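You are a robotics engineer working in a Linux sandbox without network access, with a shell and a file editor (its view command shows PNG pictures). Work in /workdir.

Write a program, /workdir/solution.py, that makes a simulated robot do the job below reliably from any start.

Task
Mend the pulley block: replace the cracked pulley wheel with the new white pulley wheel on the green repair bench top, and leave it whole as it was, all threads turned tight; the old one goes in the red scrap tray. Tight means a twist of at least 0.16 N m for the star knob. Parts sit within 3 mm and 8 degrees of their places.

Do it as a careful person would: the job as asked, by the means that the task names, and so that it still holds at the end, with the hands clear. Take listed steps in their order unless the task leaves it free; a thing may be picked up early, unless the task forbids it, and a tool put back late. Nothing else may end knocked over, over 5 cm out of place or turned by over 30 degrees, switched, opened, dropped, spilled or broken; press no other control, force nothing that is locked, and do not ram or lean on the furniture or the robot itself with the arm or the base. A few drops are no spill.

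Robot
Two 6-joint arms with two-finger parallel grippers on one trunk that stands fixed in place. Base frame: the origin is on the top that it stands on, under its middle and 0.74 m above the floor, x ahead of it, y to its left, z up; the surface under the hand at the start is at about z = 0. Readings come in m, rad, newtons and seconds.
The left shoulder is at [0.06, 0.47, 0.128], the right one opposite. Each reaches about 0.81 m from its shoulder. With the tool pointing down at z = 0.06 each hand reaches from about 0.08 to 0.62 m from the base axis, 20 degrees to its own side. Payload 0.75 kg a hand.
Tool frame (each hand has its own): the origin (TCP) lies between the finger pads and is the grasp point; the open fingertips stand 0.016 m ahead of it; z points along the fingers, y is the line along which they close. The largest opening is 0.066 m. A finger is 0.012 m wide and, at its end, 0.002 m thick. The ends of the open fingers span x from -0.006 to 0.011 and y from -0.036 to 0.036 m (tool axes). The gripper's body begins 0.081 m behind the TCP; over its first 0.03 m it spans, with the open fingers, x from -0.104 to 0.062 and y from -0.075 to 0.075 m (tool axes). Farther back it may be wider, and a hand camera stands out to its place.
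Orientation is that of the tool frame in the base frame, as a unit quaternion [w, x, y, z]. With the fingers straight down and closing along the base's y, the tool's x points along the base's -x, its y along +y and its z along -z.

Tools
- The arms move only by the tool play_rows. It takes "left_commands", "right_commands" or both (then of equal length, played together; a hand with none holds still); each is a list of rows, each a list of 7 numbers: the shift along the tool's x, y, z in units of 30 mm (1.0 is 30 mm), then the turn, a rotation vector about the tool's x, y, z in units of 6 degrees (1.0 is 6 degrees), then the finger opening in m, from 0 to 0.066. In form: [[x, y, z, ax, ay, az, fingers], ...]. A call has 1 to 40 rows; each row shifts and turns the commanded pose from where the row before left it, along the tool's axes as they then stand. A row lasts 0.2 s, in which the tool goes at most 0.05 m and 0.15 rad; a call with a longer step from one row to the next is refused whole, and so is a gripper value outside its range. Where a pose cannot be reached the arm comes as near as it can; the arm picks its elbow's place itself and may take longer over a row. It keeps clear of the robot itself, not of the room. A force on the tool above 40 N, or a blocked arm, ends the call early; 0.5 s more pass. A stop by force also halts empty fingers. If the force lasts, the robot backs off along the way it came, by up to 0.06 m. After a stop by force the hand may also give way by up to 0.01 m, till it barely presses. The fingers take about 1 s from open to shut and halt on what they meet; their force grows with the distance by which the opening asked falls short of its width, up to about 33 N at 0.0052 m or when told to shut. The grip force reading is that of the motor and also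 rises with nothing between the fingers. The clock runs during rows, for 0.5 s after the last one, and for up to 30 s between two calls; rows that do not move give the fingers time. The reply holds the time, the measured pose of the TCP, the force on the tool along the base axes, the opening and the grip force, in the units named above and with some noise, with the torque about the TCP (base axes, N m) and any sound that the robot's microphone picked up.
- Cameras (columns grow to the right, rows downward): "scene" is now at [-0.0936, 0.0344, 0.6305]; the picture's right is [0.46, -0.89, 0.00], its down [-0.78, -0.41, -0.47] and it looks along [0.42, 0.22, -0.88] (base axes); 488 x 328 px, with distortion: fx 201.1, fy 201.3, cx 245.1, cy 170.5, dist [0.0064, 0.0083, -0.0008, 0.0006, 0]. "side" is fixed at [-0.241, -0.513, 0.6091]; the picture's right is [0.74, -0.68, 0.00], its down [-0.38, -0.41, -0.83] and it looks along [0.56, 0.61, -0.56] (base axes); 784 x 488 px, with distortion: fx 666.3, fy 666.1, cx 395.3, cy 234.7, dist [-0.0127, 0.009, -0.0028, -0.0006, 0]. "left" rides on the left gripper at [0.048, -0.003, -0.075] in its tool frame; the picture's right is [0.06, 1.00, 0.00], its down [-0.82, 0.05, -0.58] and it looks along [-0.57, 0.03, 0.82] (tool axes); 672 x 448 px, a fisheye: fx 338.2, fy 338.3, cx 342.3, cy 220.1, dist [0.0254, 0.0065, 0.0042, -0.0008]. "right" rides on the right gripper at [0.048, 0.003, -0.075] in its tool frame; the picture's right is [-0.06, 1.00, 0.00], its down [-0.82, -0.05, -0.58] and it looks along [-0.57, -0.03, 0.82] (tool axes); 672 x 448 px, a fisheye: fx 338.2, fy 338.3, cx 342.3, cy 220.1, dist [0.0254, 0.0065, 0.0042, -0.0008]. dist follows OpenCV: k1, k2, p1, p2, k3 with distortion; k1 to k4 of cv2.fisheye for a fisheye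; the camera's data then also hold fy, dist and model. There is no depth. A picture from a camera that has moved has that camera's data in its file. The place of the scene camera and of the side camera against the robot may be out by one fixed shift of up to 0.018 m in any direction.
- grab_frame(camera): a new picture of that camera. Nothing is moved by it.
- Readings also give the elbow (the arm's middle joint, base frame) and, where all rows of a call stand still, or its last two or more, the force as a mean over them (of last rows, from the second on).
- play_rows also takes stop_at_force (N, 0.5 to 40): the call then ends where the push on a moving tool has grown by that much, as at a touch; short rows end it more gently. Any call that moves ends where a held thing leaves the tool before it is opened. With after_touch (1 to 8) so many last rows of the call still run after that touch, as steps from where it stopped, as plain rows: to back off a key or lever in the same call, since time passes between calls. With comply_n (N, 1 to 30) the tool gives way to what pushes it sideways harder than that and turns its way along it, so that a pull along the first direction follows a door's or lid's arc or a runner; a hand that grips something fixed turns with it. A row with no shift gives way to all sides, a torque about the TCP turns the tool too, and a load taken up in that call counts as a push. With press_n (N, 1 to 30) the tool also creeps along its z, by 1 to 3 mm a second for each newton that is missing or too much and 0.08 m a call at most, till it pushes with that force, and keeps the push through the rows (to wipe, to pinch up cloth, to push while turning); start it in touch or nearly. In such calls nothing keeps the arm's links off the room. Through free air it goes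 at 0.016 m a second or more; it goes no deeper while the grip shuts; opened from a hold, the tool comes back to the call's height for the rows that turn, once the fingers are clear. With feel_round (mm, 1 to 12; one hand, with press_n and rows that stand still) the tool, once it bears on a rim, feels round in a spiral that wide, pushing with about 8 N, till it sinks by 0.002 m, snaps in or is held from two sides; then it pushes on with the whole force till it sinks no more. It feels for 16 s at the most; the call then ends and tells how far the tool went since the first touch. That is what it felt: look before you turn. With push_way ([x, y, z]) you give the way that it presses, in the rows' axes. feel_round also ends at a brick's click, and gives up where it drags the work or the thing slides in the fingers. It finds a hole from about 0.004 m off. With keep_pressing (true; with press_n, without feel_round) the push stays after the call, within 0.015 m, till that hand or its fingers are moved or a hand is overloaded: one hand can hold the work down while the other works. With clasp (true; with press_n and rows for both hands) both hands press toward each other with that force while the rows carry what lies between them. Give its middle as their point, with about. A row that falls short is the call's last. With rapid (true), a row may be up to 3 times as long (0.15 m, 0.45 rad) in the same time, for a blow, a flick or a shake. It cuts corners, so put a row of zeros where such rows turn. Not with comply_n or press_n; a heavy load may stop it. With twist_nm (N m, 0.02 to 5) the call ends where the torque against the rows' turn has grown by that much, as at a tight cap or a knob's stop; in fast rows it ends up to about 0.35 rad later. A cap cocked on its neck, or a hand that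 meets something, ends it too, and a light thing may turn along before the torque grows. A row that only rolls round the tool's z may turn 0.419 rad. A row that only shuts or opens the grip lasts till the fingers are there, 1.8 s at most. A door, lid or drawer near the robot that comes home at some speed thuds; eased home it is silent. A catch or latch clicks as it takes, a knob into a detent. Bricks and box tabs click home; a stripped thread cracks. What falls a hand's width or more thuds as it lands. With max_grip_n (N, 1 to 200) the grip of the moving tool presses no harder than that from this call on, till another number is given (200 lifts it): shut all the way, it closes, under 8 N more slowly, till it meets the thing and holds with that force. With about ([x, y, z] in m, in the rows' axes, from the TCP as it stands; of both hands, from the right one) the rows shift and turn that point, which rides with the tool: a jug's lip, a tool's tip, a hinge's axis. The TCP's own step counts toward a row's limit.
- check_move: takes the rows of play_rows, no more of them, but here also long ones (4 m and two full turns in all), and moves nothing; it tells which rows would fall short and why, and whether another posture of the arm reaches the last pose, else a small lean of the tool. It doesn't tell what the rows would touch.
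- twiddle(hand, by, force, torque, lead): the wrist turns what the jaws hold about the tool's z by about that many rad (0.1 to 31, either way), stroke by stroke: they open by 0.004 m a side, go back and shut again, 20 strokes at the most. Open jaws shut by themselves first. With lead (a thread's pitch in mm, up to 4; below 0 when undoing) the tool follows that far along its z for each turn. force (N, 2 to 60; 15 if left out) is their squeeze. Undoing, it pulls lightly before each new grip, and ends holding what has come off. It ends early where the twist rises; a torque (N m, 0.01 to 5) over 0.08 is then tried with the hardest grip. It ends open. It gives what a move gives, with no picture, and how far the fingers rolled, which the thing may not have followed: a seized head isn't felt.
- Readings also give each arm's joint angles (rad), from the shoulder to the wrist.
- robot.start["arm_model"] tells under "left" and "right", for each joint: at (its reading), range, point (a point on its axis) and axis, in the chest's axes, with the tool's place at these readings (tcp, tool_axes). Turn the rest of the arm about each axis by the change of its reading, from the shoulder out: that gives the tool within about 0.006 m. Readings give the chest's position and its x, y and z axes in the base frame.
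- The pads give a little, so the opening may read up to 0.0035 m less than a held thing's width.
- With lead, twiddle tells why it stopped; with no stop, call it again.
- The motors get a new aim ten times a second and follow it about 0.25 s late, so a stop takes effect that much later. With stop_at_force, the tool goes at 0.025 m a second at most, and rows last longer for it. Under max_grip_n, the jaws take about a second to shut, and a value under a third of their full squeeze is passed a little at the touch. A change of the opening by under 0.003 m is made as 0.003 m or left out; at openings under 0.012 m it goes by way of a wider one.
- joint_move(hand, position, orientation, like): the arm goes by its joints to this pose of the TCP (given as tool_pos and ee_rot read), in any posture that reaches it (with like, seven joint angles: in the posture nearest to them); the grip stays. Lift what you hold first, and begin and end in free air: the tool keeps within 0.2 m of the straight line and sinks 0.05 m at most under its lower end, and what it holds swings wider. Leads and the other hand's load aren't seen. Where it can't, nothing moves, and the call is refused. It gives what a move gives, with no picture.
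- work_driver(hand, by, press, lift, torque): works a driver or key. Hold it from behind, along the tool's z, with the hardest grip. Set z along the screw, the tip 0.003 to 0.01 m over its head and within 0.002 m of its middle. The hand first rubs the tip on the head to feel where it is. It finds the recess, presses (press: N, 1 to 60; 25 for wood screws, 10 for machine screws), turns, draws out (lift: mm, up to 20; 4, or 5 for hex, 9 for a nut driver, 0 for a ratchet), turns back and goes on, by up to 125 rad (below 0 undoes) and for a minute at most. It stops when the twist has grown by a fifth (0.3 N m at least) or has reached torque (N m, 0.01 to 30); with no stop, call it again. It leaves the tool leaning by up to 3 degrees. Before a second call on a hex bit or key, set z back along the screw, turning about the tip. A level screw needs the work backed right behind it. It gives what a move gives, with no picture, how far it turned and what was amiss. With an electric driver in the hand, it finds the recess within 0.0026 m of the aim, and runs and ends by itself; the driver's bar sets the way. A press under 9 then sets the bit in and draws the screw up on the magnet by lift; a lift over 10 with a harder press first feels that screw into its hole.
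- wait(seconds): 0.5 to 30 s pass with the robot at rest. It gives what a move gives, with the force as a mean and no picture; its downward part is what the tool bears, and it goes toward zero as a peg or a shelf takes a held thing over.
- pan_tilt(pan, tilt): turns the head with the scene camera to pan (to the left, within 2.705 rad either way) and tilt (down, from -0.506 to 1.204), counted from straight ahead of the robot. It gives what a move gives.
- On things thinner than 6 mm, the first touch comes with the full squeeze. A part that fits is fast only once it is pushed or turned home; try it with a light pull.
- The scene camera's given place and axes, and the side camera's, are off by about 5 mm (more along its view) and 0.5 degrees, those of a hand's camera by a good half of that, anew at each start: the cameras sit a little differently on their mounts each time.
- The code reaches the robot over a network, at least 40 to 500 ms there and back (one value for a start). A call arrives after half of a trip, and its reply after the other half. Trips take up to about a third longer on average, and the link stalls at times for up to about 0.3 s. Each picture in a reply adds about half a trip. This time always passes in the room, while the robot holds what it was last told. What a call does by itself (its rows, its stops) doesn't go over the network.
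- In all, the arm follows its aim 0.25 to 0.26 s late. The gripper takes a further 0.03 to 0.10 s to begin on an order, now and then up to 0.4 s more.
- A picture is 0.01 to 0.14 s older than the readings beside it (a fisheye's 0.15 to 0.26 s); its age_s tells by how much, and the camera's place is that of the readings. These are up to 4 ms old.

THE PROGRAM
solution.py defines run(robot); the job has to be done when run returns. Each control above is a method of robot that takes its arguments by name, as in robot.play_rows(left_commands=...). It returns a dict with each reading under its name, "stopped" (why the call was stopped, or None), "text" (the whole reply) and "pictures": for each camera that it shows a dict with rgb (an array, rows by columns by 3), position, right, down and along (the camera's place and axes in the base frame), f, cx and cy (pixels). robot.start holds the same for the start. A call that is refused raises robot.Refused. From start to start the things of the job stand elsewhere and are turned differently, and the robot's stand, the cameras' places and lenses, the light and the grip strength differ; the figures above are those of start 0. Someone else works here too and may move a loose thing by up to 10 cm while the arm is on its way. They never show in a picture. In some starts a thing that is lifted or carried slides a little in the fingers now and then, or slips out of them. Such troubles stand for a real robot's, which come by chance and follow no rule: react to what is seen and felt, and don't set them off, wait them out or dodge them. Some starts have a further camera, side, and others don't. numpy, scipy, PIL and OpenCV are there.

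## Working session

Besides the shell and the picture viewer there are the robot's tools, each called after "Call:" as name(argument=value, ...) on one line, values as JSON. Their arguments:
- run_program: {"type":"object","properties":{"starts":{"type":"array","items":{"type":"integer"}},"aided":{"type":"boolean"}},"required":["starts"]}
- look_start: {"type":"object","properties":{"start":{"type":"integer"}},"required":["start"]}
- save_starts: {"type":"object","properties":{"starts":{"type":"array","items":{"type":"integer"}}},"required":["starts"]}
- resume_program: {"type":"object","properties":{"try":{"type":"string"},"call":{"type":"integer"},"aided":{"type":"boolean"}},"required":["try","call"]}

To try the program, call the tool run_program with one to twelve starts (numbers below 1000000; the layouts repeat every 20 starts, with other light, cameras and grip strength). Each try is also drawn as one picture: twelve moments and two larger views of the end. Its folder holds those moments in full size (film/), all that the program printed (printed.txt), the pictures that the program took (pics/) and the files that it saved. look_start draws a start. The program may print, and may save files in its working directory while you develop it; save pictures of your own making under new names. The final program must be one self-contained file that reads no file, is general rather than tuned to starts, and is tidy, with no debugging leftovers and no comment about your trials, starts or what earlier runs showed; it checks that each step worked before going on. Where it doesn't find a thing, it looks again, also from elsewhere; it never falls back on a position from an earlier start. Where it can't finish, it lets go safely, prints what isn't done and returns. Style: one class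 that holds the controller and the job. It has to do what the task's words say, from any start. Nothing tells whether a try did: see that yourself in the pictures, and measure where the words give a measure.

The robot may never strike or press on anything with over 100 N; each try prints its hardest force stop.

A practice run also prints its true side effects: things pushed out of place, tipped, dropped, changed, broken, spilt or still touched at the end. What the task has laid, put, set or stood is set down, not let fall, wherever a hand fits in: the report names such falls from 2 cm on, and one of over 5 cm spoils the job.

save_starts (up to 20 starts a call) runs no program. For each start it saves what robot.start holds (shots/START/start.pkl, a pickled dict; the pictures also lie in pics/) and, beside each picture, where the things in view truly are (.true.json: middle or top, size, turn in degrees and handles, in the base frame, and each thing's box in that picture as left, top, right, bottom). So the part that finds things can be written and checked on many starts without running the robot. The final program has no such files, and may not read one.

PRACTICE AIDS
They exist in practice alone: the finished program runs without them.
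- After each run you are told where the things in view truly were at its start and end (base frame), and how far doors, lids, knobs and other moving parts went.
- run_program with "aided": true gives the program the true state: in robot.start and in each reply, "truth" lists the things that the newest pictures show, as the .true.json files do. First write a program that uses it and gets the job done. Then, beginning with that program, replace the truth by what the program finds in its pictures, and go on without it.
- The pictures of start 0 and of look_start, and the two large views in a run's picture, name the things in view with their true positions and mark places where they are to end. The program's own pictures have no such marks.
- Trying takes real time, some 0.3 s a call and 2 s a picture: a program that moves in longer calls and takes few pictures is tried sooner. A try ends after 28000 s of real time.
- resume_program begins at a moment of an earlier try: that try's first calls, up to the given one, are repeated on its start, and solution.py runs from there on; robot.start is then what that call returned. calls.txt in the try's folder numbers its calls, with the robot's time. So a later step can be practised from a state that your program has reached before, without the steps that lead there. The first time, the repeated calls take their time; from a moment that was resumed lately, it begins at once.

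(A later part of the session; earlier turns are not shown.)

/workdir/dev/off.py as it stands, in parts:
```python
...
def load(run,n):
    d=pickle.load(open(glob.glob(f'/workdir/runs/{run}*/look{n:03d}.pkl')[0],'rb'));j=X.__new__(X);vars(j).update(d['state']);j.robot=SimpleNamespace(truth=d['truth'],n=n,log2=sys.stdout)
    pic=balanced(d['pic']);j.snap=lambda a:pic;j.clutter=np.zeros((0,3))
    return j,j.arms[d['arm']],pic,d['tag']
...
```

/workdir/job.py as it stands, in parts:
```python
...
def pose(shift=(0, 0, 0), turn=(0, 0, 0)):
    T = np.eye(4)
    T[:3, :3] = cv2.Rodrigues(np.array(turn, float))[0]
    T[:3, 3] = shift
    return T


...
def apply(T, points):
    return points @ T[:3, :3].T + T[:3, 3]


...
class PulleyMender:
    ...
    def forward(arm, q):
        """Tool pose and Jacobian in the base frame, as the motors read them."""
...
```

```bash
cd /workdir; cat runs/012_start35/log.txt | cut -c1-200
```

```text
  5 block left True [  -5.3    10.78   -3.39   19.43  -34.38 -124.23]
  7 block left True [ 1.69 -0.98  0.81  0.36  0.21  0.43]
  9 block left True [ 1.26 -0.59  1.02  1.4  -1.07  0.2 ]
  11 block left True [-0.03 -0.1   0.31  0.32 -0.03  0.28]
  13 block left True [-0.11  0.22 -0.42  0.36  0.29  0.31]
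  16 block right True [-20.39   7.61   1.29 -15.59  12.64 -75.11]
  18 block right True [ 1.82  2.01  1.5  -1.46  3.13  0.56]
  20 block right True [ 0.11 -0.42  0.07 -2.07 -1.08  0.44]
  22 block right True [ 0.17 -0.33 -0.07 -0.46  1.03  0.03]
  24 block right True [-0.32 -0.04 -0.41 -0.34 -0.37  0.18]
  24 CHECKPOINT 0 prepare [] clock 59.4 wall 72
  26 locate knob True [ 0.2  43.35 70.53] change [ 0.2   0.25 -0.47  3.76] [0.62]
  33 stroke -5.39 True turns 5.19 off [-1.06 -0.97  1.08] w 0.0348 Fz -1.5 Tz -0.06
  35 stroke -5.23 True turns 4.36 off [-0.18 -0.42  2.86] w 0.0348 Fz 0.4 Tz 0.0
  37 stroke -5.24 True turns 3.53 off [0.6  0.44 4.76] w 0.0348 Fz 0.3 Tz -0.06
  39 stroke -5.23 True turns 2.70 off [0.57 0.44 3.94] w 0.0348 Fz 0.0 Tz -0.04
  41 stroke -5.24 True turns 1.87 off [ 0.15 -0.18  3.22] w 0.0348 Fz 4.5 Tz -0.11
  43 stroke -5.23 True turns 1.04 off [0.51 0.14 2.32] w 0.0348 Fz 2.2 Tz -0.05
  45 stroke -5.24 True turns 0.21 off [-0.12 -0.41  1.11] w 0.0348 Fz 1.2 Tz -0.04
  47 stroke -5.24 True turns -0.62 off [-0.03 -0.6  -0.01] w 0.0347 Fz -0.7 Tz -0.06
  48 gripped knob [-0.07  0.   23.83] tcp [  0.24  42.85 103.9 ] w 0.0346 F [1.3, 3.3, 0.3] q6 -2.61
  49 pull error -3.1 F -3.5
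  49 fast False
  52 held knob [-1.02 -0.09 25.91] change [ 0.95 -0.09 -2.08  0.    0.63 -1.7 ] foot [ -78.21 -246.27   37.17] [0.61, 0.67]
  54 set down -0.1 tcp [ -79.21 -247.18   25.8 ] w 0.0346 F [-0.1, -0.4, 10.8] q6 0.27
  58 locate knob True [ -79.09 -247.35   -0.26] change [-0.68 -1.   -0.26  5.81] [0.78, 0.74, 0.0]
  58 CHECKPOINT 1 lay_aside ['knob'] clock 166.1 wall 269
  60 locate knob True [  0.39 -43.17  70.72] change [ 0.39 -0.07 -0.28  7.68] [0.61]
  70 stroke -5.31 True turns 5.21 off [1.54 1.53 1.26] w 0.0348 Fz 1.2 Tz -0.08
  72 stroke -5.24 True turns 4.38 off [0.72 1.13 0.43] w 0.0348 Fz 3.1 Tz -0.06
  74 stroke -5.23 True turns 3.55 off [-0.02  0.58 -0.36] w 0.0349 Fz 1.5 Tz -0.06
  76 stroke -5.24 True turns 2.71 off [-0.62  0.02 -0.43] w 0.0349 Fz 3.4 Tz -0.04
  78 stroke -5.23 True turns 1.88 off [-0.89 -0.12 -0.45] w 0.0347 Fz 2.3 Tz -0.03
  80 stroke -5.24 True turns 1.05 off [-0.34  0.55  0.74] w 0.0348 Fz -0.5 Tz -0.04
  82 stroke -5.23 True turns 0.22 off [-0.41  0.46  1.03] w 0.0348 Fz 2.9 Tz -0.08
  84 stroke -5.24 True turns -0.61 off [-0.67  0.31  0.8 ] w 0.0349 Fz 1.4 Tz -0.02
  85 gripped knob [ 0.5   0.   24.44] tcp [ -0.19 -43.09 104.51] w 0.0347 F [-1.9, -2.0, 0.0] q6 -2.6
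  86 pull error -5.7 F -3.5
  86 fast False
  89 held knob [ 1.15 -0.11 24.6 ] change [ -0.64  -0.11  -0.16   0.     2.13 -28.24] foot [-101.57 -162.39   39.83] [0.77, 0.81]
  91 set down 0.2 tcp [-101.45 -159.32   24.83] w 0.0347 F [-0.1, -0.3, 10.5] q6 -0.31
  95 locate knob True [-101.7  -161.22   -0.1 ] change [   -0.38    -0.81    -0.1  -2085.92] [0.86, 0.88, 0.0]
  95 CHECKPOINT 2 lay_aside ['knob'] clock 272.9 wall 436
  97 plate [ 0.37 -0.04 -0.  ] [0.6]
  104 gripped washer [ 3.99  0.   18.34] tcp [ 0.62 47.11 80.32] w 0.025 F [1.1, 4.1, 6.4] q6 -0.36
  107 held washer [ 3.46 -0.03 18.39] change [ 0.53 -0.03 -0.06 -0.    2.24  0.  ] foot [-150.6  -198.13   38.87] [0.88]
  109 set down 0.0 tcp [-148.1  -195.17   18.46] w 0.025 F [-1.2, -0.6, 11.6] q6 0.66
  113 locate washer True [-150.93 -198.05   -0.03] change [-0.45 -0.5  -0.03 -0.  ] [0.86, 0.84]
  113 CHECKPOINT 3 lay_aside ['washer'] clock 305.7 wall 490
  115 plate [0.61 0.47 2.61] [0.73]
  121 gripped washer None tcp [  0.02 -38.54  77.98] w 0.0317 F [0.1, -0.6, 2.1] q6 -0.43
  121 FREE HANDS
  126 plate [ 0.49  0.39 -0.42] [0.64]
  133 gripped washer [ 4.68  0.   18.15] tcp [  0.27 -38.03  80.15] w 0.025 F [-1.3, -3.4, -0.6] q6 -0.43
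  136 held washer [ 4.69 -0.05 17.35] change [-0.01 -0.05  0.81  0.    2.76 -0.  ] foot [-66.24   5.92  41.47] [0.78, 0.68]
  138 set down 0.3 tcp [-61.12   7.11  17.69] w 0.025 F [0.6, 2.2, 10.4] q6 1.31
  142 locate washer True [-65.83   7.2   -0.75] change [-0.05  0.17 -0.75 -0.  ] [0.62, 0.62, 0.0]
  142 CHECKPOINT 4 lay_aside ['washer'] clock 355.2 wall 575
  144 plate [ 0.59 -0.07 -1.98] [0.67]
  149 gripped cover [ 3.83  0.   17.61] tcp [ 0.3   3.76 71.61] w 0.0315 F [0.0, 1.9, 5.3] q6 -0.39
  152 held cover [ 4.29 -0.03 16.9 ] change [-0.46 -0.03  0.7  -0.   -2.62 -1.89] foot [-150.68 -102.65   41.69] [0.82]
  154 set down 0.6 tcp [-146.7   -97.88   17.49] w 0.0315 F [-0.8, -1.4, 14.0] q6 0.7
  158 locate cover True [-150.02 -100.98    0.9 ] change [-0.35 -0.01  0.9   0.51] [0.86, 0.86, 0.44, 0.72]
  158 CHECKPOINT 5 lay_aside ['cover'] clock 384.9 wall 616
  160 plate [ 0.39 -0.18 -0.96] [0.71]
  165 gripped spacer [ 3.91  0.   17.07] tcp [  0.2  -39.35  63.07] w 0.0191 F [0.1, 0.0, 4.1] q6 -0.43
  168 held spacer [ 3.27 -0.03 19.48] change [ 0.65 -0.03 -2.41  0.    1.95  0.  ] foot [ 136.11 -233.65   38.01] [0.78, 0.87]
  170 set down -0.3 tcp [ 140.05 -234.18   19.15] w 0.019 F [-0.2, -0.8, 4.0] q6 0.55
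  174 locate spacer True [ 135.94 -233.68    0.09] change [-0.73  0.44  0.09  0.  ] [0.74, 0.74, 0.0, 0.0]
  174 CHECKPOINT 6 lay_aside ['spacer'] clock 417.7 wall 664
  176 plate [ 0.53 -0.33 -1.31] [0.58]
  184 gripped cracked wheel [ 1.85  0.   16.45] tcp [ -0.62 -41.4   44.44] w 0.0569 F [1.1, 1.8, 4.0] q6 -0.43
  187 locate tray False [  32.37 -197.93    0.  ] change [0. 0. 0. 0.] [0.43, 0.46, 0.26, 0.0]
  187 SEARCH tray
  189 locate tray True [  11.17 -193.72   -0.17] change [-21.21   4.21  -0.17 -31.19] [0.35, 0.79, 0.37]
  191 locate tray True [   8.86 -196.53    0.06] change [-2.31 -2.81  0.23 -2.71] [0.84, 0.96]
  194 held cracked wheel [ 1.08 -0.07 19.67] change [ 0.77 -0.07 -3.22 -0.   21.39  0.  ] foot [   9.26 -196.15   42.67] [0.96]
  196 set down 0.1 tcp [   9.25 -195.35   23.82] w 0.0569 F [-1.0, -1.3, 13.5] q6 0.11
  200 locate cracked wheel True [   8.63 -195.88    3.48] change [-0.24 -0.08 -0.52  0.  ] [0.89, 0.89]
  200 CHECKPOINT 7 scrap ['cracked wheel'] clock 464.3 wall 745
  202 plate [ 0.04  0.33 -4.84] [0.78]
  205 locate new wheel True [-134.86  218.58   -0.15] change [ 12.48  14.65  -0.15 -87.27] [0.11, 0.92]
  207 locate new wheel True [-135.1   218.19   -0.36] change [-0.24 -0.39 -0.21 -0.  ] [0.93, 0.93]
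  211 gripped new wheel [ 4.18  0.   17.31] tcp [-136.41  213.59   16.97] w 0.0579 F [-0.9, -0.8, 3.0] q6 0.09
  213 held new wheel [ 4.48  0.07 16.46] change [-0.3   0.07  0.86  0.    1.08 -0.  ] foot [-102.86   91.47   39.29] [0.96]
  215 set down 0.7 tcp [-99.29  86.95  17.18] w 0.0578 F [0.7, 1.4, 12.6] q6 0.59
  219 locate new wheel True [-101.93   90.4    -0.23] change [ 0.52  0.26 -0.23 -0.  ] [0.97, 0.96]
  222 locate new wheel True [-101.25   90.25   -0.42] change [  0.68  -0.16  -0.19 783.38] [0.95, 0.95]
  229 gripped new wheel [ 3.98  0.   17.62] tcp [-101.99   94.14   17.21] w 0.0574 F [1.3, 6.5, 0.0] q6 -0.4
  232 held new wheel [ 3.95 -0.07 16.73] change [ 0.04 -0.07  0.89  0.    2.3  -0.  ] foot [ -0.28 -42.95  94.66] [0.94]
  238 threaded 4.7 [0. 0.] tcp [  0.17 -38.99  94.08] w 0.0574 F [-0.2, 0.8, 1.9] q6 -0.43
  239 held new wheel [ 3.95 -0.08 16.77] change [-0.   -0.   -0.04  0.    1.08 -0.  ] foot [  0.22 -42.92  77.31] [0.91]
  241 set down 0.3 tcp [  0.22 -38.74  45.11] w 0.0574 F [-0.5, 0.4, 10.4] q6 -0.43
  245 plate [-0.05  0.62 -2.74] [0.7]
  245 seat share [0.88]
  245 CHECKPOINT 8 put_back ['new wheel'] clock 547.3 wall 899
  247 locate spacer True [ 136.12 -233.74    0.2 ] change [ 0.18 -0.06  0.12  0.  ] [0.82, 0.82, 0.0, 0.0]
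  253 gripped spacer [ 4.48  0.   17.56] tcp [ 140.56 -233.64   17.78] w 0.0191 F [-3.1, -1.1, 1.1] q6 0.56
  258 held spacer [ 3.86 -0.13 17.69] change [ 0.62 -0.13 -0.13  0.    1.48 -0.  ] foot [ -0.88 -41.6   88.81] [0.63, 0.58]
  263 threaded 5.7 [0. 0.] tcp [ -0.04 -39.02  93.99] w 0.0191 F [0.2, 0.6, 2.7] q6 -0.43
  264 held spacer [-2.26 -0.31 23.62] change [   6.13   -0.18   -5.92    0.   -403.23    0.  ] foot [  0.27 -36.86  70.35] [0.42, 0.55]
  268 set down -4.4 tcp [ -0.26 -34.27  64.34] w 0.0191 F [2.6, 9.0, -0.9] q6 -0.34
  272 plate [-0.33 -0.24 -3.37] [0.83]
  272 seat share [0.7]
  272 CHECKPOINT 9 put_back ['spacer'] clock 593.4 wall 996
  274 locate cover True [-150.19 -101.07    0.97] change [-0.17 -0.09  0.07 -0.84] [0.86, 0.86, 0.43, 0.72]
  278 gripped cover [ 3.64  0.   17.25] tcp [-147.48  -98.64   18.22] w 0.0315 F [1.4, 2.3, 5.8] q6 0.7
  283 held cover [ 3.02 -0.03 17.54] change [ 0.61 -0.03 -0.29 -0.   -0.73  3.96] foot [-0.92  0.51 91.41] [0.81]
  286 threaded 5.2 [0. 0.] tcp [-0.52  2.93 94.38] w 0.0315 F [1.1, 1.3, 0.5] q6 -0.38
  287 held cover [ 3.13 -0.05 17.54] change [-0.1  -0.01 -0.   -0.   -0.2   0.17] foot [-0.54 -0.21 76.85] [0.84]
  289 set down 0.6 tcp [ 0.51  2.58 72.11] w 0.0315 F [-0.3, 0.2, 7.4] q6 -0.38
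  293 plate [-0.09 -0.33 -3.92] [0.7]
  293 seat share [0.91]
  293 CHECKPOINT 10 put_back ['cover'] clock 628.5 wall 1059
  295 locate washer True [-150.55 -197.85    0.05] change [   0.38    0.2     0.09 -777.97] [0.85, 0.86]
  302 gripped washer [ 3.44  0.   17.61] tcp [-148.51 -195.11   17.68] w 0.0255 F [-0.1, -0.2, 4.8] q6 0.4
  307 held washer [ 4.23 -0.02 16.44] change [-0.78 -0.02  1.18 -0.   56.6   0.  ] foot [ 0.81 41.6  89.76] [0.76, 0.88]
  314 threaded 5.9 [0. 0.] tcp [-0.01 45.87 92.78] w 0.0255 F [-1.7, -4.1, -0.2] q6 -0.37
  315 held washer [ 4.2   0.02 16.51] change [ 0.03  0.04 -0.07 -0.   -0.9  -0.  ] foot [-0.1  42.65 76.05] [0.76, 0.53]
  317 set down 0.9 tcp [ 0.27 46.3  79.65] w 0.0255 F [0.5, 0.0, 9.0] q6 -0.37
  321 plate [ 0.22 -1.22  0.  ] [0.45]
  321 seat share [0.63]
  321 CHECKPOINT 11 put_back ['washer'] clock 673.8 wall 1156
  323 locate washer True [-65.46   7.51  -1.33] change [ 0.36  0.32 -0.59 -0.  ] [0.7, 0.55, 0.0]
  330 gripped washer [ 4.12  0.   18.56] tcp [-61.35   7.09  17.23] w 0.0249 F [0.1, -1.0, 5.3] q6 1.31
  336 held washer [ 3.91 -0.06 17.46] change [ 0.21 -0.06  1.1   0.    2.16 -0.  ] foot [  0.18 -43.49  92.25] [0.74, 0.57]
  339 threaded 0.6 [0. 0.] tcp [  0.35 -39.78  98.86] w 0.0249 F [3.2, 7.7, -0.5] q6 -0.44
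  340 held washer [ 4.38 -0.04 16.67] change [-0.47  0.02  0.78 -0.    2.66  0.  ] foot [  0.42 -43.98  82.14] [0.9]
  344 held washer [ 4.07 -0.07 17.2 ] change [ 0.31 -0.03 -0.52  0.    2.46 -0.  ] foot [  1.   -42.03  93.2 ] [0.84]
  351 threaded 5.9 [0.  1.5] tcp [  0.16 -38.36  93.36] w 0.0249 F [0.7, 0.8, 2.5] q6 -0.43
  352 held washer [ 4.17 -0.03 17.06] change [-0.1   0.03  0.13 -0.    2.07  0.  ] foot [  0.19 -42.38  76.27] [0.84]
  354 set down -0.0 tcp [  0.35 -38.45  79.08] w 0.0249 F [0.0, 0.2, 13.3] q6 -0.43
  358 plate [ 0.11  0.16 -2.97] [0.68]
  358 seat share [0.62]
  358 CHECKPOINT 12 put_back ['washer'] clock 730.7 wall 1266
  360 locate knob True [ -79.57 -247.29   -0.44] change [-0.48  0.07 -0.18  6.52] [0.77, 0.76, 0.0]
  365 gripped knob [-0.24  0.   23.36] tcp [ -79.59 -247.49   22.92] w 0.0346 F [0.5, 3.2, 5.4] q6 0.26
  370 held knob [-0.48 -0.14 23.11] change [ 0.24 -0.14  0.25  0.    0.83 -6.71] foot [-0.53 42.81 88.35] [0.77, 0.78]
  376 threaded 3.0 [0. 0.] tcp [  0.91  43.77 102.14] w 0.0346 F [-1.6, -0.5, 15.0] q6 -2.63
  377 stroke 5.25 True turns 0.84 off [ 80.33 291.11  77.08] w 0.0346 Fz 7.4 Tz 0.05
  378 pull error -0.6 F -12.7
  378 fast False
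  385 held knob [-0.75  0.06 26.66] change [ 0.27  0.21 -3.54 -0.    0.34 16.96] foot [-0.23 45.04 88.23] [0.63, 0.67]
  392 threaded 1.4 [0.  1.5] tcp [  2.29  46.25 107.27] w 0.0346 F [1.5, 2.6, 10.3] q6 -2.59
  393 stroke 5.21 True turns 0.83 off [ 82.73 292.63  83.06] w 0.0346 Fz 4.3 Tz 0.04
  394 pull error -0.6 F -2.8
  394 fast False
  400 held knob [ 0.15  0.14 24.83] change [-0.9   0.09  1.82 -0.   -2.38 -9.81] foot [ 1.38 41.4  92.99] [0.75, 0.82]
  407 threaded 1.7 [ 0.  -1.5] tcp [  0.65  42.64 105.1 ] w 0.0346 F [0.7, 1.2, 9.3] q6 -2.64
  408 stroke 5.25 True turns 0.84 off [ 79.84 290.09  79.91] w 0.0346 Fz 7.5 Tz 0.05
  409 pull error 3.7 F -9.1
  410 pull error -0.2 F -1.6
  410 fast True
  413 stroke 5.23 True turns 1.67 off [-0.06  0.11 -0.89] w 0.0347 Fz 3.6 Tz 0.1
  415 stroke 5.23 True turns 2.50 off [-0.69  0.99 -1.77] w 0.0348 Fz 1.9 Tz 0.03
  417 stroke 5.24 True turns 3.33 off [-1.04  0.65 -2.14] w 0.0349 Fz 0.9 Tz 0.02
  419 stroke 5.24 True turns 4.16 off [-1.14  0.71 -2.77] w 0.0349 Fz 0.6 Tz 0.03
  421 stroke 5.24 True turns 4.99 off [-1.23 -0.09 -2.99] w 0.0349 Fz 0.0 Tz 0.03
  423 stroke 5.24 True turns 5.82 off [-0.55 -0.72 -2.  ] w 0.0349 Fz -0.2 Tz 0.08
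  425 stroke 0.05 True turns 5.83 off [0.08 0.52 1.53] w 0.0349 Fz 0.0 Tz 0.04
  426 stroke 0.20 True turns 5.86 off [0.2  0.47 1.53] w 0.0349 Fz 3.7 Tz 0.05
  427 stroke 0.20 True turns 5.89 off [0.41 0.4  1.48] w 0.0349 Fz 2.2 Tz 0.04
  428 stroke 0.20 True turns 5.92 off [0.46 0.27 1.43] w 0.0349 Fz 2.2 Tz 0.07
  429 stroke 0.16 True turns 5.94 off [0.48 0.1  1.3 ] w 0.0349 Fz 0.9 Tz 0.22
  430 stroke 0.04 True turns 5.95 off [0.59 0.05 1.3 ] w 0.0349 Fz 3.2 Tz 0.19
  431 stroke 0.04 True turns 5.96 off [0.59 0.09 1.33] w 0.0349 Fz 3.5 Tz 0.24
  432 stroke 0.04 True turns 5.96 off [0.66 0.01 1.56] w 0.0349 Fz 1.6 Tz 0.28
  433 stroke 0.04 True turns 5.97 off [ 0.76 -0.02  1.5 ] w 0.0349 Fz 3.0 Tz 0.3
  434 stroke 0.04 True turns 5.98 off [ 0.74 -0.23  1.4 ] w 0.0349 Fz 1.7 Tz 0.33
  438 locate knob True [ 0.02 43.31 70.72] change [-0.55  0.25 -0.28 41.41] [0.75]
  438 CHECKPOINT 13 put_back ['knob'] clock 901.2 wall 1759
  440 plate [ 0.26 -1.1  -0.36] [0.69]
  442 locate knob True [-101.64 -161.29   -0.3 ] change [ 0.05 -0.07 -0.2   7.99] [0.79, 0.79]
  447 gripped knob [ 0.99  0.   23.59] tcp [-100.61 -161.19   23.29] w 0.0346 F [-0.2, -2.8, 0.0] q6 0.76
  450 held knob [-0.15 -0.06 23.77] change [ 1.14 -0.06 -0.18  0.    0.25 -1.12] foot [ -1.37 -44.28  90.91] [0.75, 0.74]
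  456 threaded 3.0 [0. 0.] tcp [ -0.15 -42.99 102.77] w 0.0346 F [0.0, 0.4, 10.6] q6 -2.62
  457 stroke 5.24 True turns 0.83 off [101.88 118.08  77.81] w 0.0346 Fz 9.8 Tz 0.04
  458 pull error 3.7 F -14.7
  459 pull error -0.7 F -5.2
  459 fast True
  462 stroke 5.25 True turns 1.67 off [ 0.05 -0.72 -2.68] w 0.0348 Fz -0.4 Tz 0.05
  464 stroke 5.23 True turns 2.50 off [-0.14 -0.17 -2.44] w 0.0347 Fz -0.2 Tz 0.05
  466 stroke 5.24 True turns 3.33 off [-0.2   0.1  -1.92] w 0.0348 Fz 0.2 Tz 0.07
  468 stroke 5.24 True turns 4.16 off [-0.83  1.19 -1.5 ] w 0.0348 Fz -0.1 Tz 0.08
  470 stroke 5.24 True turns 4.99 off [-0.47  0.49 -1.2 ] w 0.0348 Fz 0.2 Tz 0.05
  472 stroke 5.24 True turns 5.82 off [-0.77  1.37 -1.63] w 0.0349 Fz 0.2 Tz 0.02
  474 stroke 0.05 True turns 5.83 off [-0.53  0.49 -0.65] w 0.035 Fz 0.7 Tz 0.03
  475 stroke 0.20 True turns 5.86 off [-0.67  0.51 -0.75] w 0.0349 Fz 0.4 Tz 0.03
  476 stroke 0.20 True turns 5.89 off [-0.59  0.53 -0.73] w 0.0349 Fz 0.3 Tz 0.11
  477 stroke 0.07 True turns 5.90 off [-0.57  0.52 -0.73] w 0.0349 Fz -0.4 Tz 0.02
  478 stroke 0.20 True turns 5.93 off [-0.63  0.55 -0.74] w 0.0349 Fz 0.0 Tz 0.12
  479 stroke 0.07 True turns 5.94 off [-0.59  0.63 -0.89] w 0.0349 Fz 1.0 Tz 0.12
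  480 stroke 0.07 True turns 5.95 off [-0.64  0.6  -0.93] w 0.0349 Fz 0.6 Tz 0.21
  481 stroke 0.05 True turns 5.96 off [-0.53  0.54 -0.94] w 0.0349 Fz 0.1 Tz 0.25
  482 stroke 0.04 True turns 5.97 off [-0.61  0.58 -0.94] w 0.0349 Fz 0.9 Tz 0.3
  483 stroke 0.04 True turns 5.97 off [-0.56  0.55 -0.8 ] w 0.0349 Fz -0.2 Tz 0.26
  484 stroke 0.04 True turns 5.98 off [-0.58  0.54 -0.81] w 0.0349 Fz -0.7 Tz 0.33
  488 locate knob True [ -0.47 -43.06  70.93] change [-0.54  0.78 -0.07 42.77] [0.76]
  488 CHECKPOINT 14 put_back ['knob'] clock 1021.5 wall 2007
```

View /workdir/runs/012_start35/film.png

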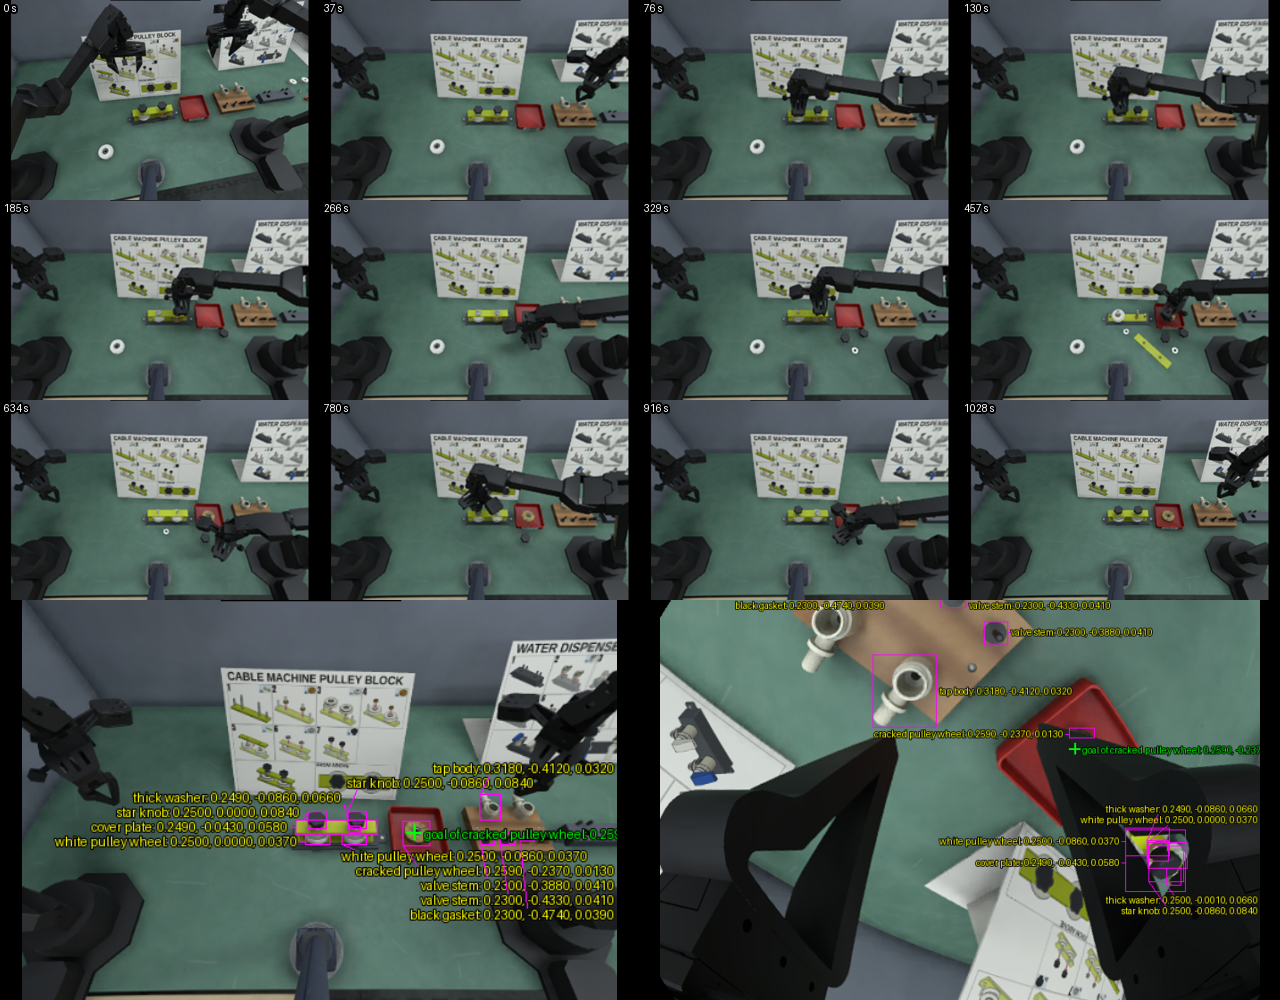

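```bash
cd /workdir && cat > dev/jd.py <<'E'
import sys,pickle,glob
from dbg import *
def recs(run):
    f=open(glob.glob(f'/workdir/runs/{run}_*/joints.pkl')[0],'rb');out=[]
    while True:
        try: out.append(pickle.load(f))
        except EOFError: return out
def arms(run):
    return pickle.load(open(sorted(glob.glob(f'/workdir/runs/{run}_*/state*.pkl'))[0],'rb'))['arms']
if __name__=='__main__':
    R=recs(sys.argv[1]);a,b=int(sys.argv[2]),int(sys.argv[3])
    np.set_printoptions(precision=1,suppress=True,linewidth=250)
    for r in R:
        if a<=r['n']<=b:
            c=r['path'][-1] if r['path'] else r['c0']
            if c is None: continue
            print(r['n'],r['arm'][0],r['tag'][:26].ljust(26),len(r['path']),r['still'],'dq',(r['q']-r['q0'])[[1,2,4]]*1e3,'c-q',(c-r['q'])*1e3,'lead',r['lead'][:,1]*1e3,r['lead'][:,2]*1e3,'z %.1f'%(r['tool'][2,3]*1e3),'F',r['F'])
E
cd dev; python3 jd.py 012 95 150
```

```text
96 r play:move:travel           13 2 dq [  667.9 -1118.6   487. ] c-q [-2.   2.6 -5.1 11.6 -1.3 -8. ] lead [-29.5   5.6] [-16.1   1.6] z 106.8 F [-2.9, -7.1, -0.3]
98 r play:move:settle           1 1 dq [ 11.5   0.2 -13.7] c-q [  1.2  -3.9  13.5  11.4 -17.2  -4.4] lead [-29.5   3.5] [-16.1  -2.6] z 100.9 F [-2.0, -1.2, 0.6]
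99 r play:move:settle           1 1 dq [-1.2  1.8 -9.2] c-q [  1.9 -35.6  15.9  11.6 -12.2  -2.7] lead [-29.5  -0.7] [-16.1   1.6] z 101.0 F [3.0, 9.2, -1.0]
100 r play:move:settle           1 1 dq [-5.9  3.6 -3.5] c-q [  1.5 -34.   16.5  12.  -12.9  -2.5] lead [-33.7  -0.7] [-16.1   5.8] z 102.9 F [3.9, 9.6, -0.1]
101 r play:move:settle           1 1 dq [-2.7  8.1 -5.1] c-q [  1.7 -31.3  12.5  12.  -10.1  -2.5] lead [-33.9  -0.7] [-16.1  10. ] z 101.9 F [4.1, 10.5, 0.6]
102 r play:move:settle           1 1 dq [ 2.8  1.8 12.2] c-q [ 1.6 -1.  12.5 10.  -6.7 -2.5] lead [-33.9  -0.7] [-16.1  11.8] z 99.9 F [-1.1, -2.5, 0.5]
103 r play:move:take             2 2 dq [ 16.   35.4 -59.8] c-q [ 1.6 -4.8 13.3  7.6 -9.5 -2.6] lead [-33.9  -0.9] [-16.1  12.3] z 81.3 F [1.1, 1.6, 3.0]
104 r play:grip:close_on         0 2 dq [ 1.2  1.4 -1.2] c-q [ 1.3 -6.  11.9  9.4 -8.3 -2.7] lead [-33.9  -3.6] [-16.1  13. ] z 80.3 F [1.1, 4.1, 6.4]
105 r play:move:rise             6 2 dq [-19.8 -90.1  99.5] c-q [ -0.1 -36.    3.5   9.9  -7.7  -4.5] lead [-33.9  -3.6] [-16.1  13. ] z 117.1 F [1.0, 1.5, -4.6]
106 r play:move:travel           16 2 dq [-793.1 1321.9 -525.3] c-q [ -6.    0.1   6.4  17.1  -2.4 -20.2] lead [-33.9  -3.6] [-16.1  13. ] z 57.3 F [0.5, 0.6, 2.8]
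108 r play:move:set_down         5 2 dq [  92.4   51.5 -142.1] c-q [ -6.6   2.8   7.2  16.9  -6.9 -22.3] lead [-33.9  -1. ] [-16.1   8.8] z 24.0 F [-0.7, 0.3, 1.9]
109 r play:move:set_down         2 2 dq [ 18.5   5.5 -25.7] c-q [ -6.6   4.4  10.1  17.8  -9.9 -22.2] lead [-33.9  -1. ] [-16.1   8.8] z 18.5 F [-1.2, -0.6, 11.6]
110 r play:move:let_go           1 0 dq [-0.5  0.9 -0.7] c-q [ -7.    4.9   9.2  17.8   1.5 -21.9] lead [-33.9  -1. ] [-16.1   8.8] z 18.4 F [-0.5, 0.9, 7.8]
111 r play:grip:let_go           0 2 dq [ 0.3 -1.1  2.4] c-q [ -6.8   4.6  10.2  18.   -0.9 -21.9] lead [-33.9  -1. ] [-16.1   8.8] z 18.5 F [1.0, -1.0, -1.4]
112 r play:move:rise             4 2 dq [-138.6  -73.7  181.7] c-q [ -2.8 -10.6  -6.3  16.2  -3.1 -18.3] lead [-33.9  -1. ] [-16.1   8.8] z 68.0 F [-0.2, 0.5, -3.9]
114 r play:move:travel           12 2 dq [ 532.2 -821.9  322.2] c-q [ -2.6   6.9   0.5  10.2  -6.2 -10.2] lead [-33.9  -1. ] [-16.1   8.8] z 111.4 F [-1.3, -1.6, 1.6]
116 r play:move:settle           1 1 dq [ 16.3  10.  -29.2] c-q [-2.4  8.1  3.   5.3 -6.5 -8.7] lead [-33.9   3.2] [-16.1   4.6] z 101.6 F [-0.2, 1.0, 2.7]
117 r play:move:take             2 2 dq [ 24.2  30.  -54. ] c-q [-2.2  6.9  2.   3.8 -2.5 -7. ] lead [-33.9   6.6] [-16.1   3.5] z 82.7 F [0.5, 0.4, 3.1]
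118 r play:move:settle           1 1 dq [ 6.8  1.4 -3.7] c-q [-2.   4.1  4.5  9.  -4.8 -4. ] lead [-33.9   6.8] [-16.1   2.5] z 79.4 F [-0.1, 0.9, 2.4]
119 r play:move:settle           1 1 dq [-10.    0.2   0.1] c-q [ -2.3 -26.6   5.8  16.5  -5.7  -7.8] lead [-33.9   4.9] [-16.1   3.9] z 83.7 F [2.5, 5.5, -1.6]
120 r play:move:settle           1 1 dq [10.3  2.3 -2.6] c-q [-1.7  2.   4.9 11.  -3.9 -8. ] lead [-29.7   4.9] [-16.1   5.3] z 78.6 F [0.3, -1.1, 1.7]
121 r play:grip:close_on         0 2 dq [ 0.9  0.9 -0.6] c-q [-0.9  1.1  3.9  8.  -3.3 -7.7] lead [-29.7   2.9] [-16.1   5. ] z 78.0 F [0.1, -0.6, 2.1]
122 l play:grip:free_hands       0 2 dq [0. 0. 0.] c-q [ 20.    9.1  -4.2 -11.5  -1.2  24.2] lead [-13.6  12.5] [-11.1  -0.3] z 206.4 F [-0.3, -0.1, -0.1]
123 r play:grip:free_hands       0 2 dq [ 0.4  0.2 -0. ] c-q [-0.7  0.2  3.4 11.1 -3.5 -7.8] lead [-29.7   2.9] [-16.1   5. ] z 77.4 F [0.2, 0.1, 2.1]
124 r play:move:rise             5 2 dq [ -63.1 -128.4  179.4] c-q [ -2.2 -26.5  -2.5   6.2  -5.3  -7.7] lead [-29.7   2.9] [-16.1   5. ] z 141.4 F [0.0, 0.6, -3.4]
125 r play:move:travel           4 2 dq [ 28.   62.4 -82.3] c-q [ -0.5  -0.7  14.5   6.  -11.2  -7.4] lead [-29.7   2.9] [-16.1   5. ] z 111.2 F [0.7, 0.2, 3.0]
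127 r play:move:settle           1 1 dq [  8.3  28.6 -36.2] c-q [ 1.2 -1.5 10.4  8.7 -9.5 -5.9] lead [-29.7   0.4] [-16.1   9.2] z 99.4 F [0.5, 0.5, 2.6]
128 r play:move:settle           1 1 dq [-4.9  4.6 -2. ] c-q [  1.9 -26.7   6.7  10.5  -7.5  -5.7] lead [-29.7  -1. ] [-16.1  10.1] z 100.2 F [2.4, 6.5, -0.8]
129 r play:move:take             2 2 dq [ 20.4  34.3 -56.2] c-q [ 2.1  1.3  0.1  5.9 -1.7 -7.1] lead [-27.6  -1. ] [-16.1   7.7] z 81.9 F [-0.7, -2.5, 1.1]
130 r play:move:settle           1 1 dq [ 1.8 -7.  -5.1] c-q [  2.5   4.8 -11.8   8.5  -1.2  -9. ] lead [-27.6   0.6] [-16.1   3.5] z 83.0 F [-2.3, -5.5, -0.7]
131 r play:move:settle           1 1 dq [ 0.2  8.5 -1.6] c-q [  1.7   7.5  -0.6   6.9   4.9 -10.2] lead [-27.6   3.5] [-13.1   3.5] z 80.5 F [-0.1, 0.8, 2.2]
132 r play:move:settle           1 1 dq [ 5.3 -6.8  7.1] c-q [ -2.2   4.9 -10.5   7.8   1.7  -8.9] lead [-27.6   6.3] [-13.1   0.6] z 80.1 F [-1.7, -5.9, 0.0]
133 r play:grip:close_on         0 2 dq [ 0.1 -0.2 -0.2] c-q [ -2.2   4.8 -10.3   7.8   1.8  -8.9] lead [-27.6   5.3] [-11.3   0.6] z 80.2 F [-1.3, -3.4, -0.6]
134 r play:move:rise             6 2 dq [-38.8 -66.2 100.3] c-q [ -0.7 -24.6  -3.8   6.   -3.6  -4.6] lead [-27.6   5.3] [-11.3   0.6] z 115.6 F [0.3, 1.0, -3.9]
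135 r play:move:travel           17 2 dq [ 129.4   -0.4 -119.6] c-q [  1.3   3.    7.4  10.6 -11.5  -3.2] lead [-27.6   5.3] [-11.3   0.6] z 58.8 F [0.6, 0.2, 1.6]
137 r play:move:set_down         5 2 dq [ 55.2  43.6 -97.8] c-q [ -2.5  -0.3  11.   11.  -15.2  -2.4] lead [-27.6   3.7] [-11.3   4.8] z 22.2 F [0.4, 1.0, 2.0]
138 r play:move:set_down         2 2 dq [  7.6   4.  -16.7] c-q [ -1.8   2.8  13.4   9.6 -15.7  -1.5] lead [-27.6   3.7] [-11.3   4.8] z 17.7 F [0.6, 2.2, 10.4]
139 r play:move:let_go           1 0 dq [-0.1 -0.  -0.2] c-q [ -1.8   2.9  13.4   9.5 -15.4  -1.5] lead [-27.6   3.7] [-11.3   4.8] z 17.7 F [0.7, 2.3, 10.2]
140 r play:grip:let_go           0 2 dq [ 0.1 -0.1  0. ] c-q [ -2.8   2.8  13.5  13.2 -15.5  -3.3] lead [-27.6   3.7] [-11.3   4.8] z 17.7 F [0.2, -0.9, 0.1]
141 r play:move:rise             4 2 dq [-64.7 -59.4 123.9] c-q [ -3.2 -26.3  -2.8  11.1  -7.5 -10.2] lead [-27.6   3.7] [-11.3   4.8] z 62.9 F [1.0, 1.0, -4.3]
143 r play:move:travel           17 2 dq [   8.8 -181.3  176.5] c-q [ -3.2   0.   -4.4   6.7  -5.2 -11.3] lead [-27.6   3.7] [-11.3   4.8] z 110.3 F [-2.3, -5.7, -0.4]
145 r play:move:settle           1 1 dq [  8.5  45.1 -63.5] c-q [-3.4  3.8  4.6  6.1 -3.2 -9.5] lead [-27.6   1.1] [-7.1  4.8] z 93.2 F [0.4, 1.4, 2.2]
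146 r play:move:settle           1 1 dq [3.  1.6 2. ] c-q [-3.9  2.7  3.  10.5 -0.8 -9.4] lead [-27.6   3. ] [-7.1  4.7] z 91.3 F [-0.8, -2.7, 0.4]
147 r play:move:take             2 2 dq [ 20.7  23.1 -41.8] c-q [ -4.1  -0.4   9.8  13.1  -9.1 -11.5] lead [-27.6   2.8] [-7.1  4.7] z 75.0 F [-0.4, -1.0, 1.7]
148 r play:move:settle           1 1 dq [ -0.5  11.4 -14.3] c-q [-3.5  0.2  6.9 10.3 -6.6 -7.3] lead [-27.6   0.6] [-7.1  8.3] z 72.0 F [0.4, 2.5, 2.4]
149 r play:grip:close_on         0 2 dq [0.8 0.1 0.3] c-q [-3.6 -0.6  6.9 10.3 -6.9 -9.4] lead [-27.6   0.6] [-7.1  7.3] z 71.6 F [0.0, 1.9, 5.3]
150 r play:move:rise             7 2 dq [-37.5 -70.4 109.9] c-q [ -4.6 -29.4 -11.6  10.6   3.1  -9.5] lead [-27.6   0.6] [-7.1  7.3] z 109.5 F [0.0, 1.8, -4.2]
```

```bash
cd /workdir/dev && cat > jd2.py <<'E'
from jd import *
R=recs(sys.argv[1]);A=arms(sys.argv[1])
P=PulleyMender
np.set_printoptions(precision=2,suppress=True,linewidth=250)
name=sys.argv[2];a=A[name]
rows=[]
for r in R:
    if r['arm']!=name: continue
    c=r['path'][-1] if r['path'] else r['c0']
    if c is None: continue
    T,J=P.forward(a,r['q']);tau=J.T@np.r_[r['F'],r['M']]
    # gravity features: horizontal lever of elbow, wrist, tcp about each joint
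    q=r['q'];X=np.eye(4);axes=[];piv=[]
    for axis,pivot,angle in zip(a.axes,a.pivots,q-a.at):
        axes.append(X[:3,:3]@axis);piv.append(apply(X,pivot));t=pose(turn=axis*angle);t[:3,3]=pivot-t[:3,:3]@pivot;X=X@t
    lev=np.array([[np.cross(axes[j],piv[k]-piv[j])[2]*(k>j) for k in (2,4)] for j in range(6)])
    D=np.eye(6);p=T[:3,3]-[0.25,0,0.1];D[:3,3:]=-np.array([[0,-p[2],p[1]],[p[2],0,-p[0]],[-p[1],p[0],0]])
    prev=r['path'][-2] if len(r['path'])>1 else r['c0']
    rows.append(dict(r,d=c-r['q'],tau=tau,lev=lev,JD=solve(J,D),dc=c-prev))
pickle.dump(rows,open('/tmp/rows.pkl','wb'))
N=len(rows)
X=np.zeros((N,6,6+6+3+6));y=np.array([r['d'] for r in rows])
for i,r in enumerate(rows):
    X[i,:,:6]=np.diag(r['tau']);X[i,:,6:12]=r['JD'];X[i,1,12:14]=r['lev'][1];X[i,2,14]=r['lev'][2,1];X[i,:,15:]=np.eye(6)
for cols,nm in ((list(range(6))+list(range(15,21)),'const'),(list(range(12)),'delta'),(list(range(15)),'delta+sag'),(list(range(21)),'all')):
    M=X[:,:,cols].reshape(-1,len(cols));w=np.linalg.lstsq(M,y.ravel(),rcond=None)[0];res=(y.ravel()-M@w).reshape(N,6)
    print(nm,'kp',1/w[:6],'rest',w[6:]*1e3,'res',res.std(0)*1e3)
E
python3 jd2.py 012 right;python3 jd2.py 012 left
```

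```text
const kp [-200.98 -222.41 -272.64 -193.61 1020.72   -9.21] rest [-3.53 -6.35  1.52 10.43 -5.34 -9.88] res [ 3.48 11.73  5.07  4.14  4.78  7.14]
delta kp [-214.87 -239.66 -295.66 -183.52  964.76   -9.63] rest [-0.48  0.2   1.9   9.3   6.11  3.34] res [ 3.43 10.85  4.84  4.66  4.86  6.61]
delta+sag kp [-200.41 -237.04 -278.98 -519.03 1573.6    -9.69] rest [ -1.3   -1.81  -8.74 -10.9   15.11   3.02  25.17  31.72  31.21] res [3.24 9.84 4.69 2.7  4.57 5.7 ]
all kp [-202.33 -252.34 -292.77 -520.04 1723.57   -9.91] rest [ -0.73  -2.41  -8.68 -10.25  15.98   2.24 -70.44 106.22  96.19   2.12  18.81  16.24  -1.13   1.05   2.1 ] res [3.26 9.72 4.52 2.69 4.57 5.7 ]
const kp [-189.94 -558.5  -335.92  -45.91 -881.97  -60.51] rest [ 0.64  7.49 -4.74  6.92  0.9  -1.84] res [6.62 7.26 3.81 7.94 4.05 9.25]
delta kp [-160.04 -832.58 -419.84  -84.01 -922.17  -25.08] rest [-0.72 -0.29 -5.11  8.19 10.22  0.77] res [4.09 7.51 3.84 3.27 4.07 5.52]
delta+sag kp [-141.02 -572.92 -339.89 -156.13 -911.56  -19.03] rest [ -0.66   0.5   -9.31  15.36  12.98   0.78 -24.81  32.53  18.03] res [3.66 7.19 3.59 1.84 4.08 4.97]
all kp [ -142.22  -607.18  -402.92  -154.7  -1135.23   -18.8 ] rest [ -1.11   0.13  -7.46  14.02  14.08   1.34 -83.99  94.77  57.24  -0.84  19.3   14.56  -1.37  -5.26  -0.95] res [3.62 7.14 3.18 1.86 4.   4.96]
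```

```bash
cd /workdir/dev && python3 jd2.py 012 right >/dev/null; cat > jd3.py <<'E'
import pickle,numpy as np,cv2
np.set_printoptions(precision=2,suppress=True,linewidth=250)
rows=pickle.load(open('/tmp/rows.pkl','rb'))
W,H=1500,260
im=np.full((6*H,W,3),255,np.uint8)
for j in range(6):
    for v in range(-40,41,10): cv2.line(im,(0,j*H+H//2-v*3),(W,j*H+H//2-v*3),(0,0,0) if v==0 else (220,220,220),1)
    for r in rows:
        if not r['tag'].startswith('play:move') or any(k in r['tag'] for k in('set_down','let_go','is_fast','thread_on')): continue
        dq=(r['q']-r['q0'])[j];s=np.sign(r['dc'][j])
        moved=abs(dq)>0.002 and np.sign(dq)==s
        col=(0,0,255) if s>0 else (255,0,0)
        if not moved: col=(170,170,170)
        x=int(r['n']*1.8);cv2.circle(im,(x,int(j*H+H//2-r['d'][j]*3000)),3 if abs(r['dc'][j])>0.015 else 2,col,-1 if r['still']==2 else 1)
        x=int(900+r['lev'][1,1]*-1000 if r['lev'][1,1]<0 else 900+r['lev'][1,1]*1000);cv2.circle(im,(x,int(j*H+H//2-r['d'][j]*3000)),3 if abs(r['dc'][j])>0.015 else 2,col,-1 if r['still']==2 else 1)
cv2.imwrite('/workdir/view/a.png',im)
E
python3 jd3.py
```

```text
(no output)
```

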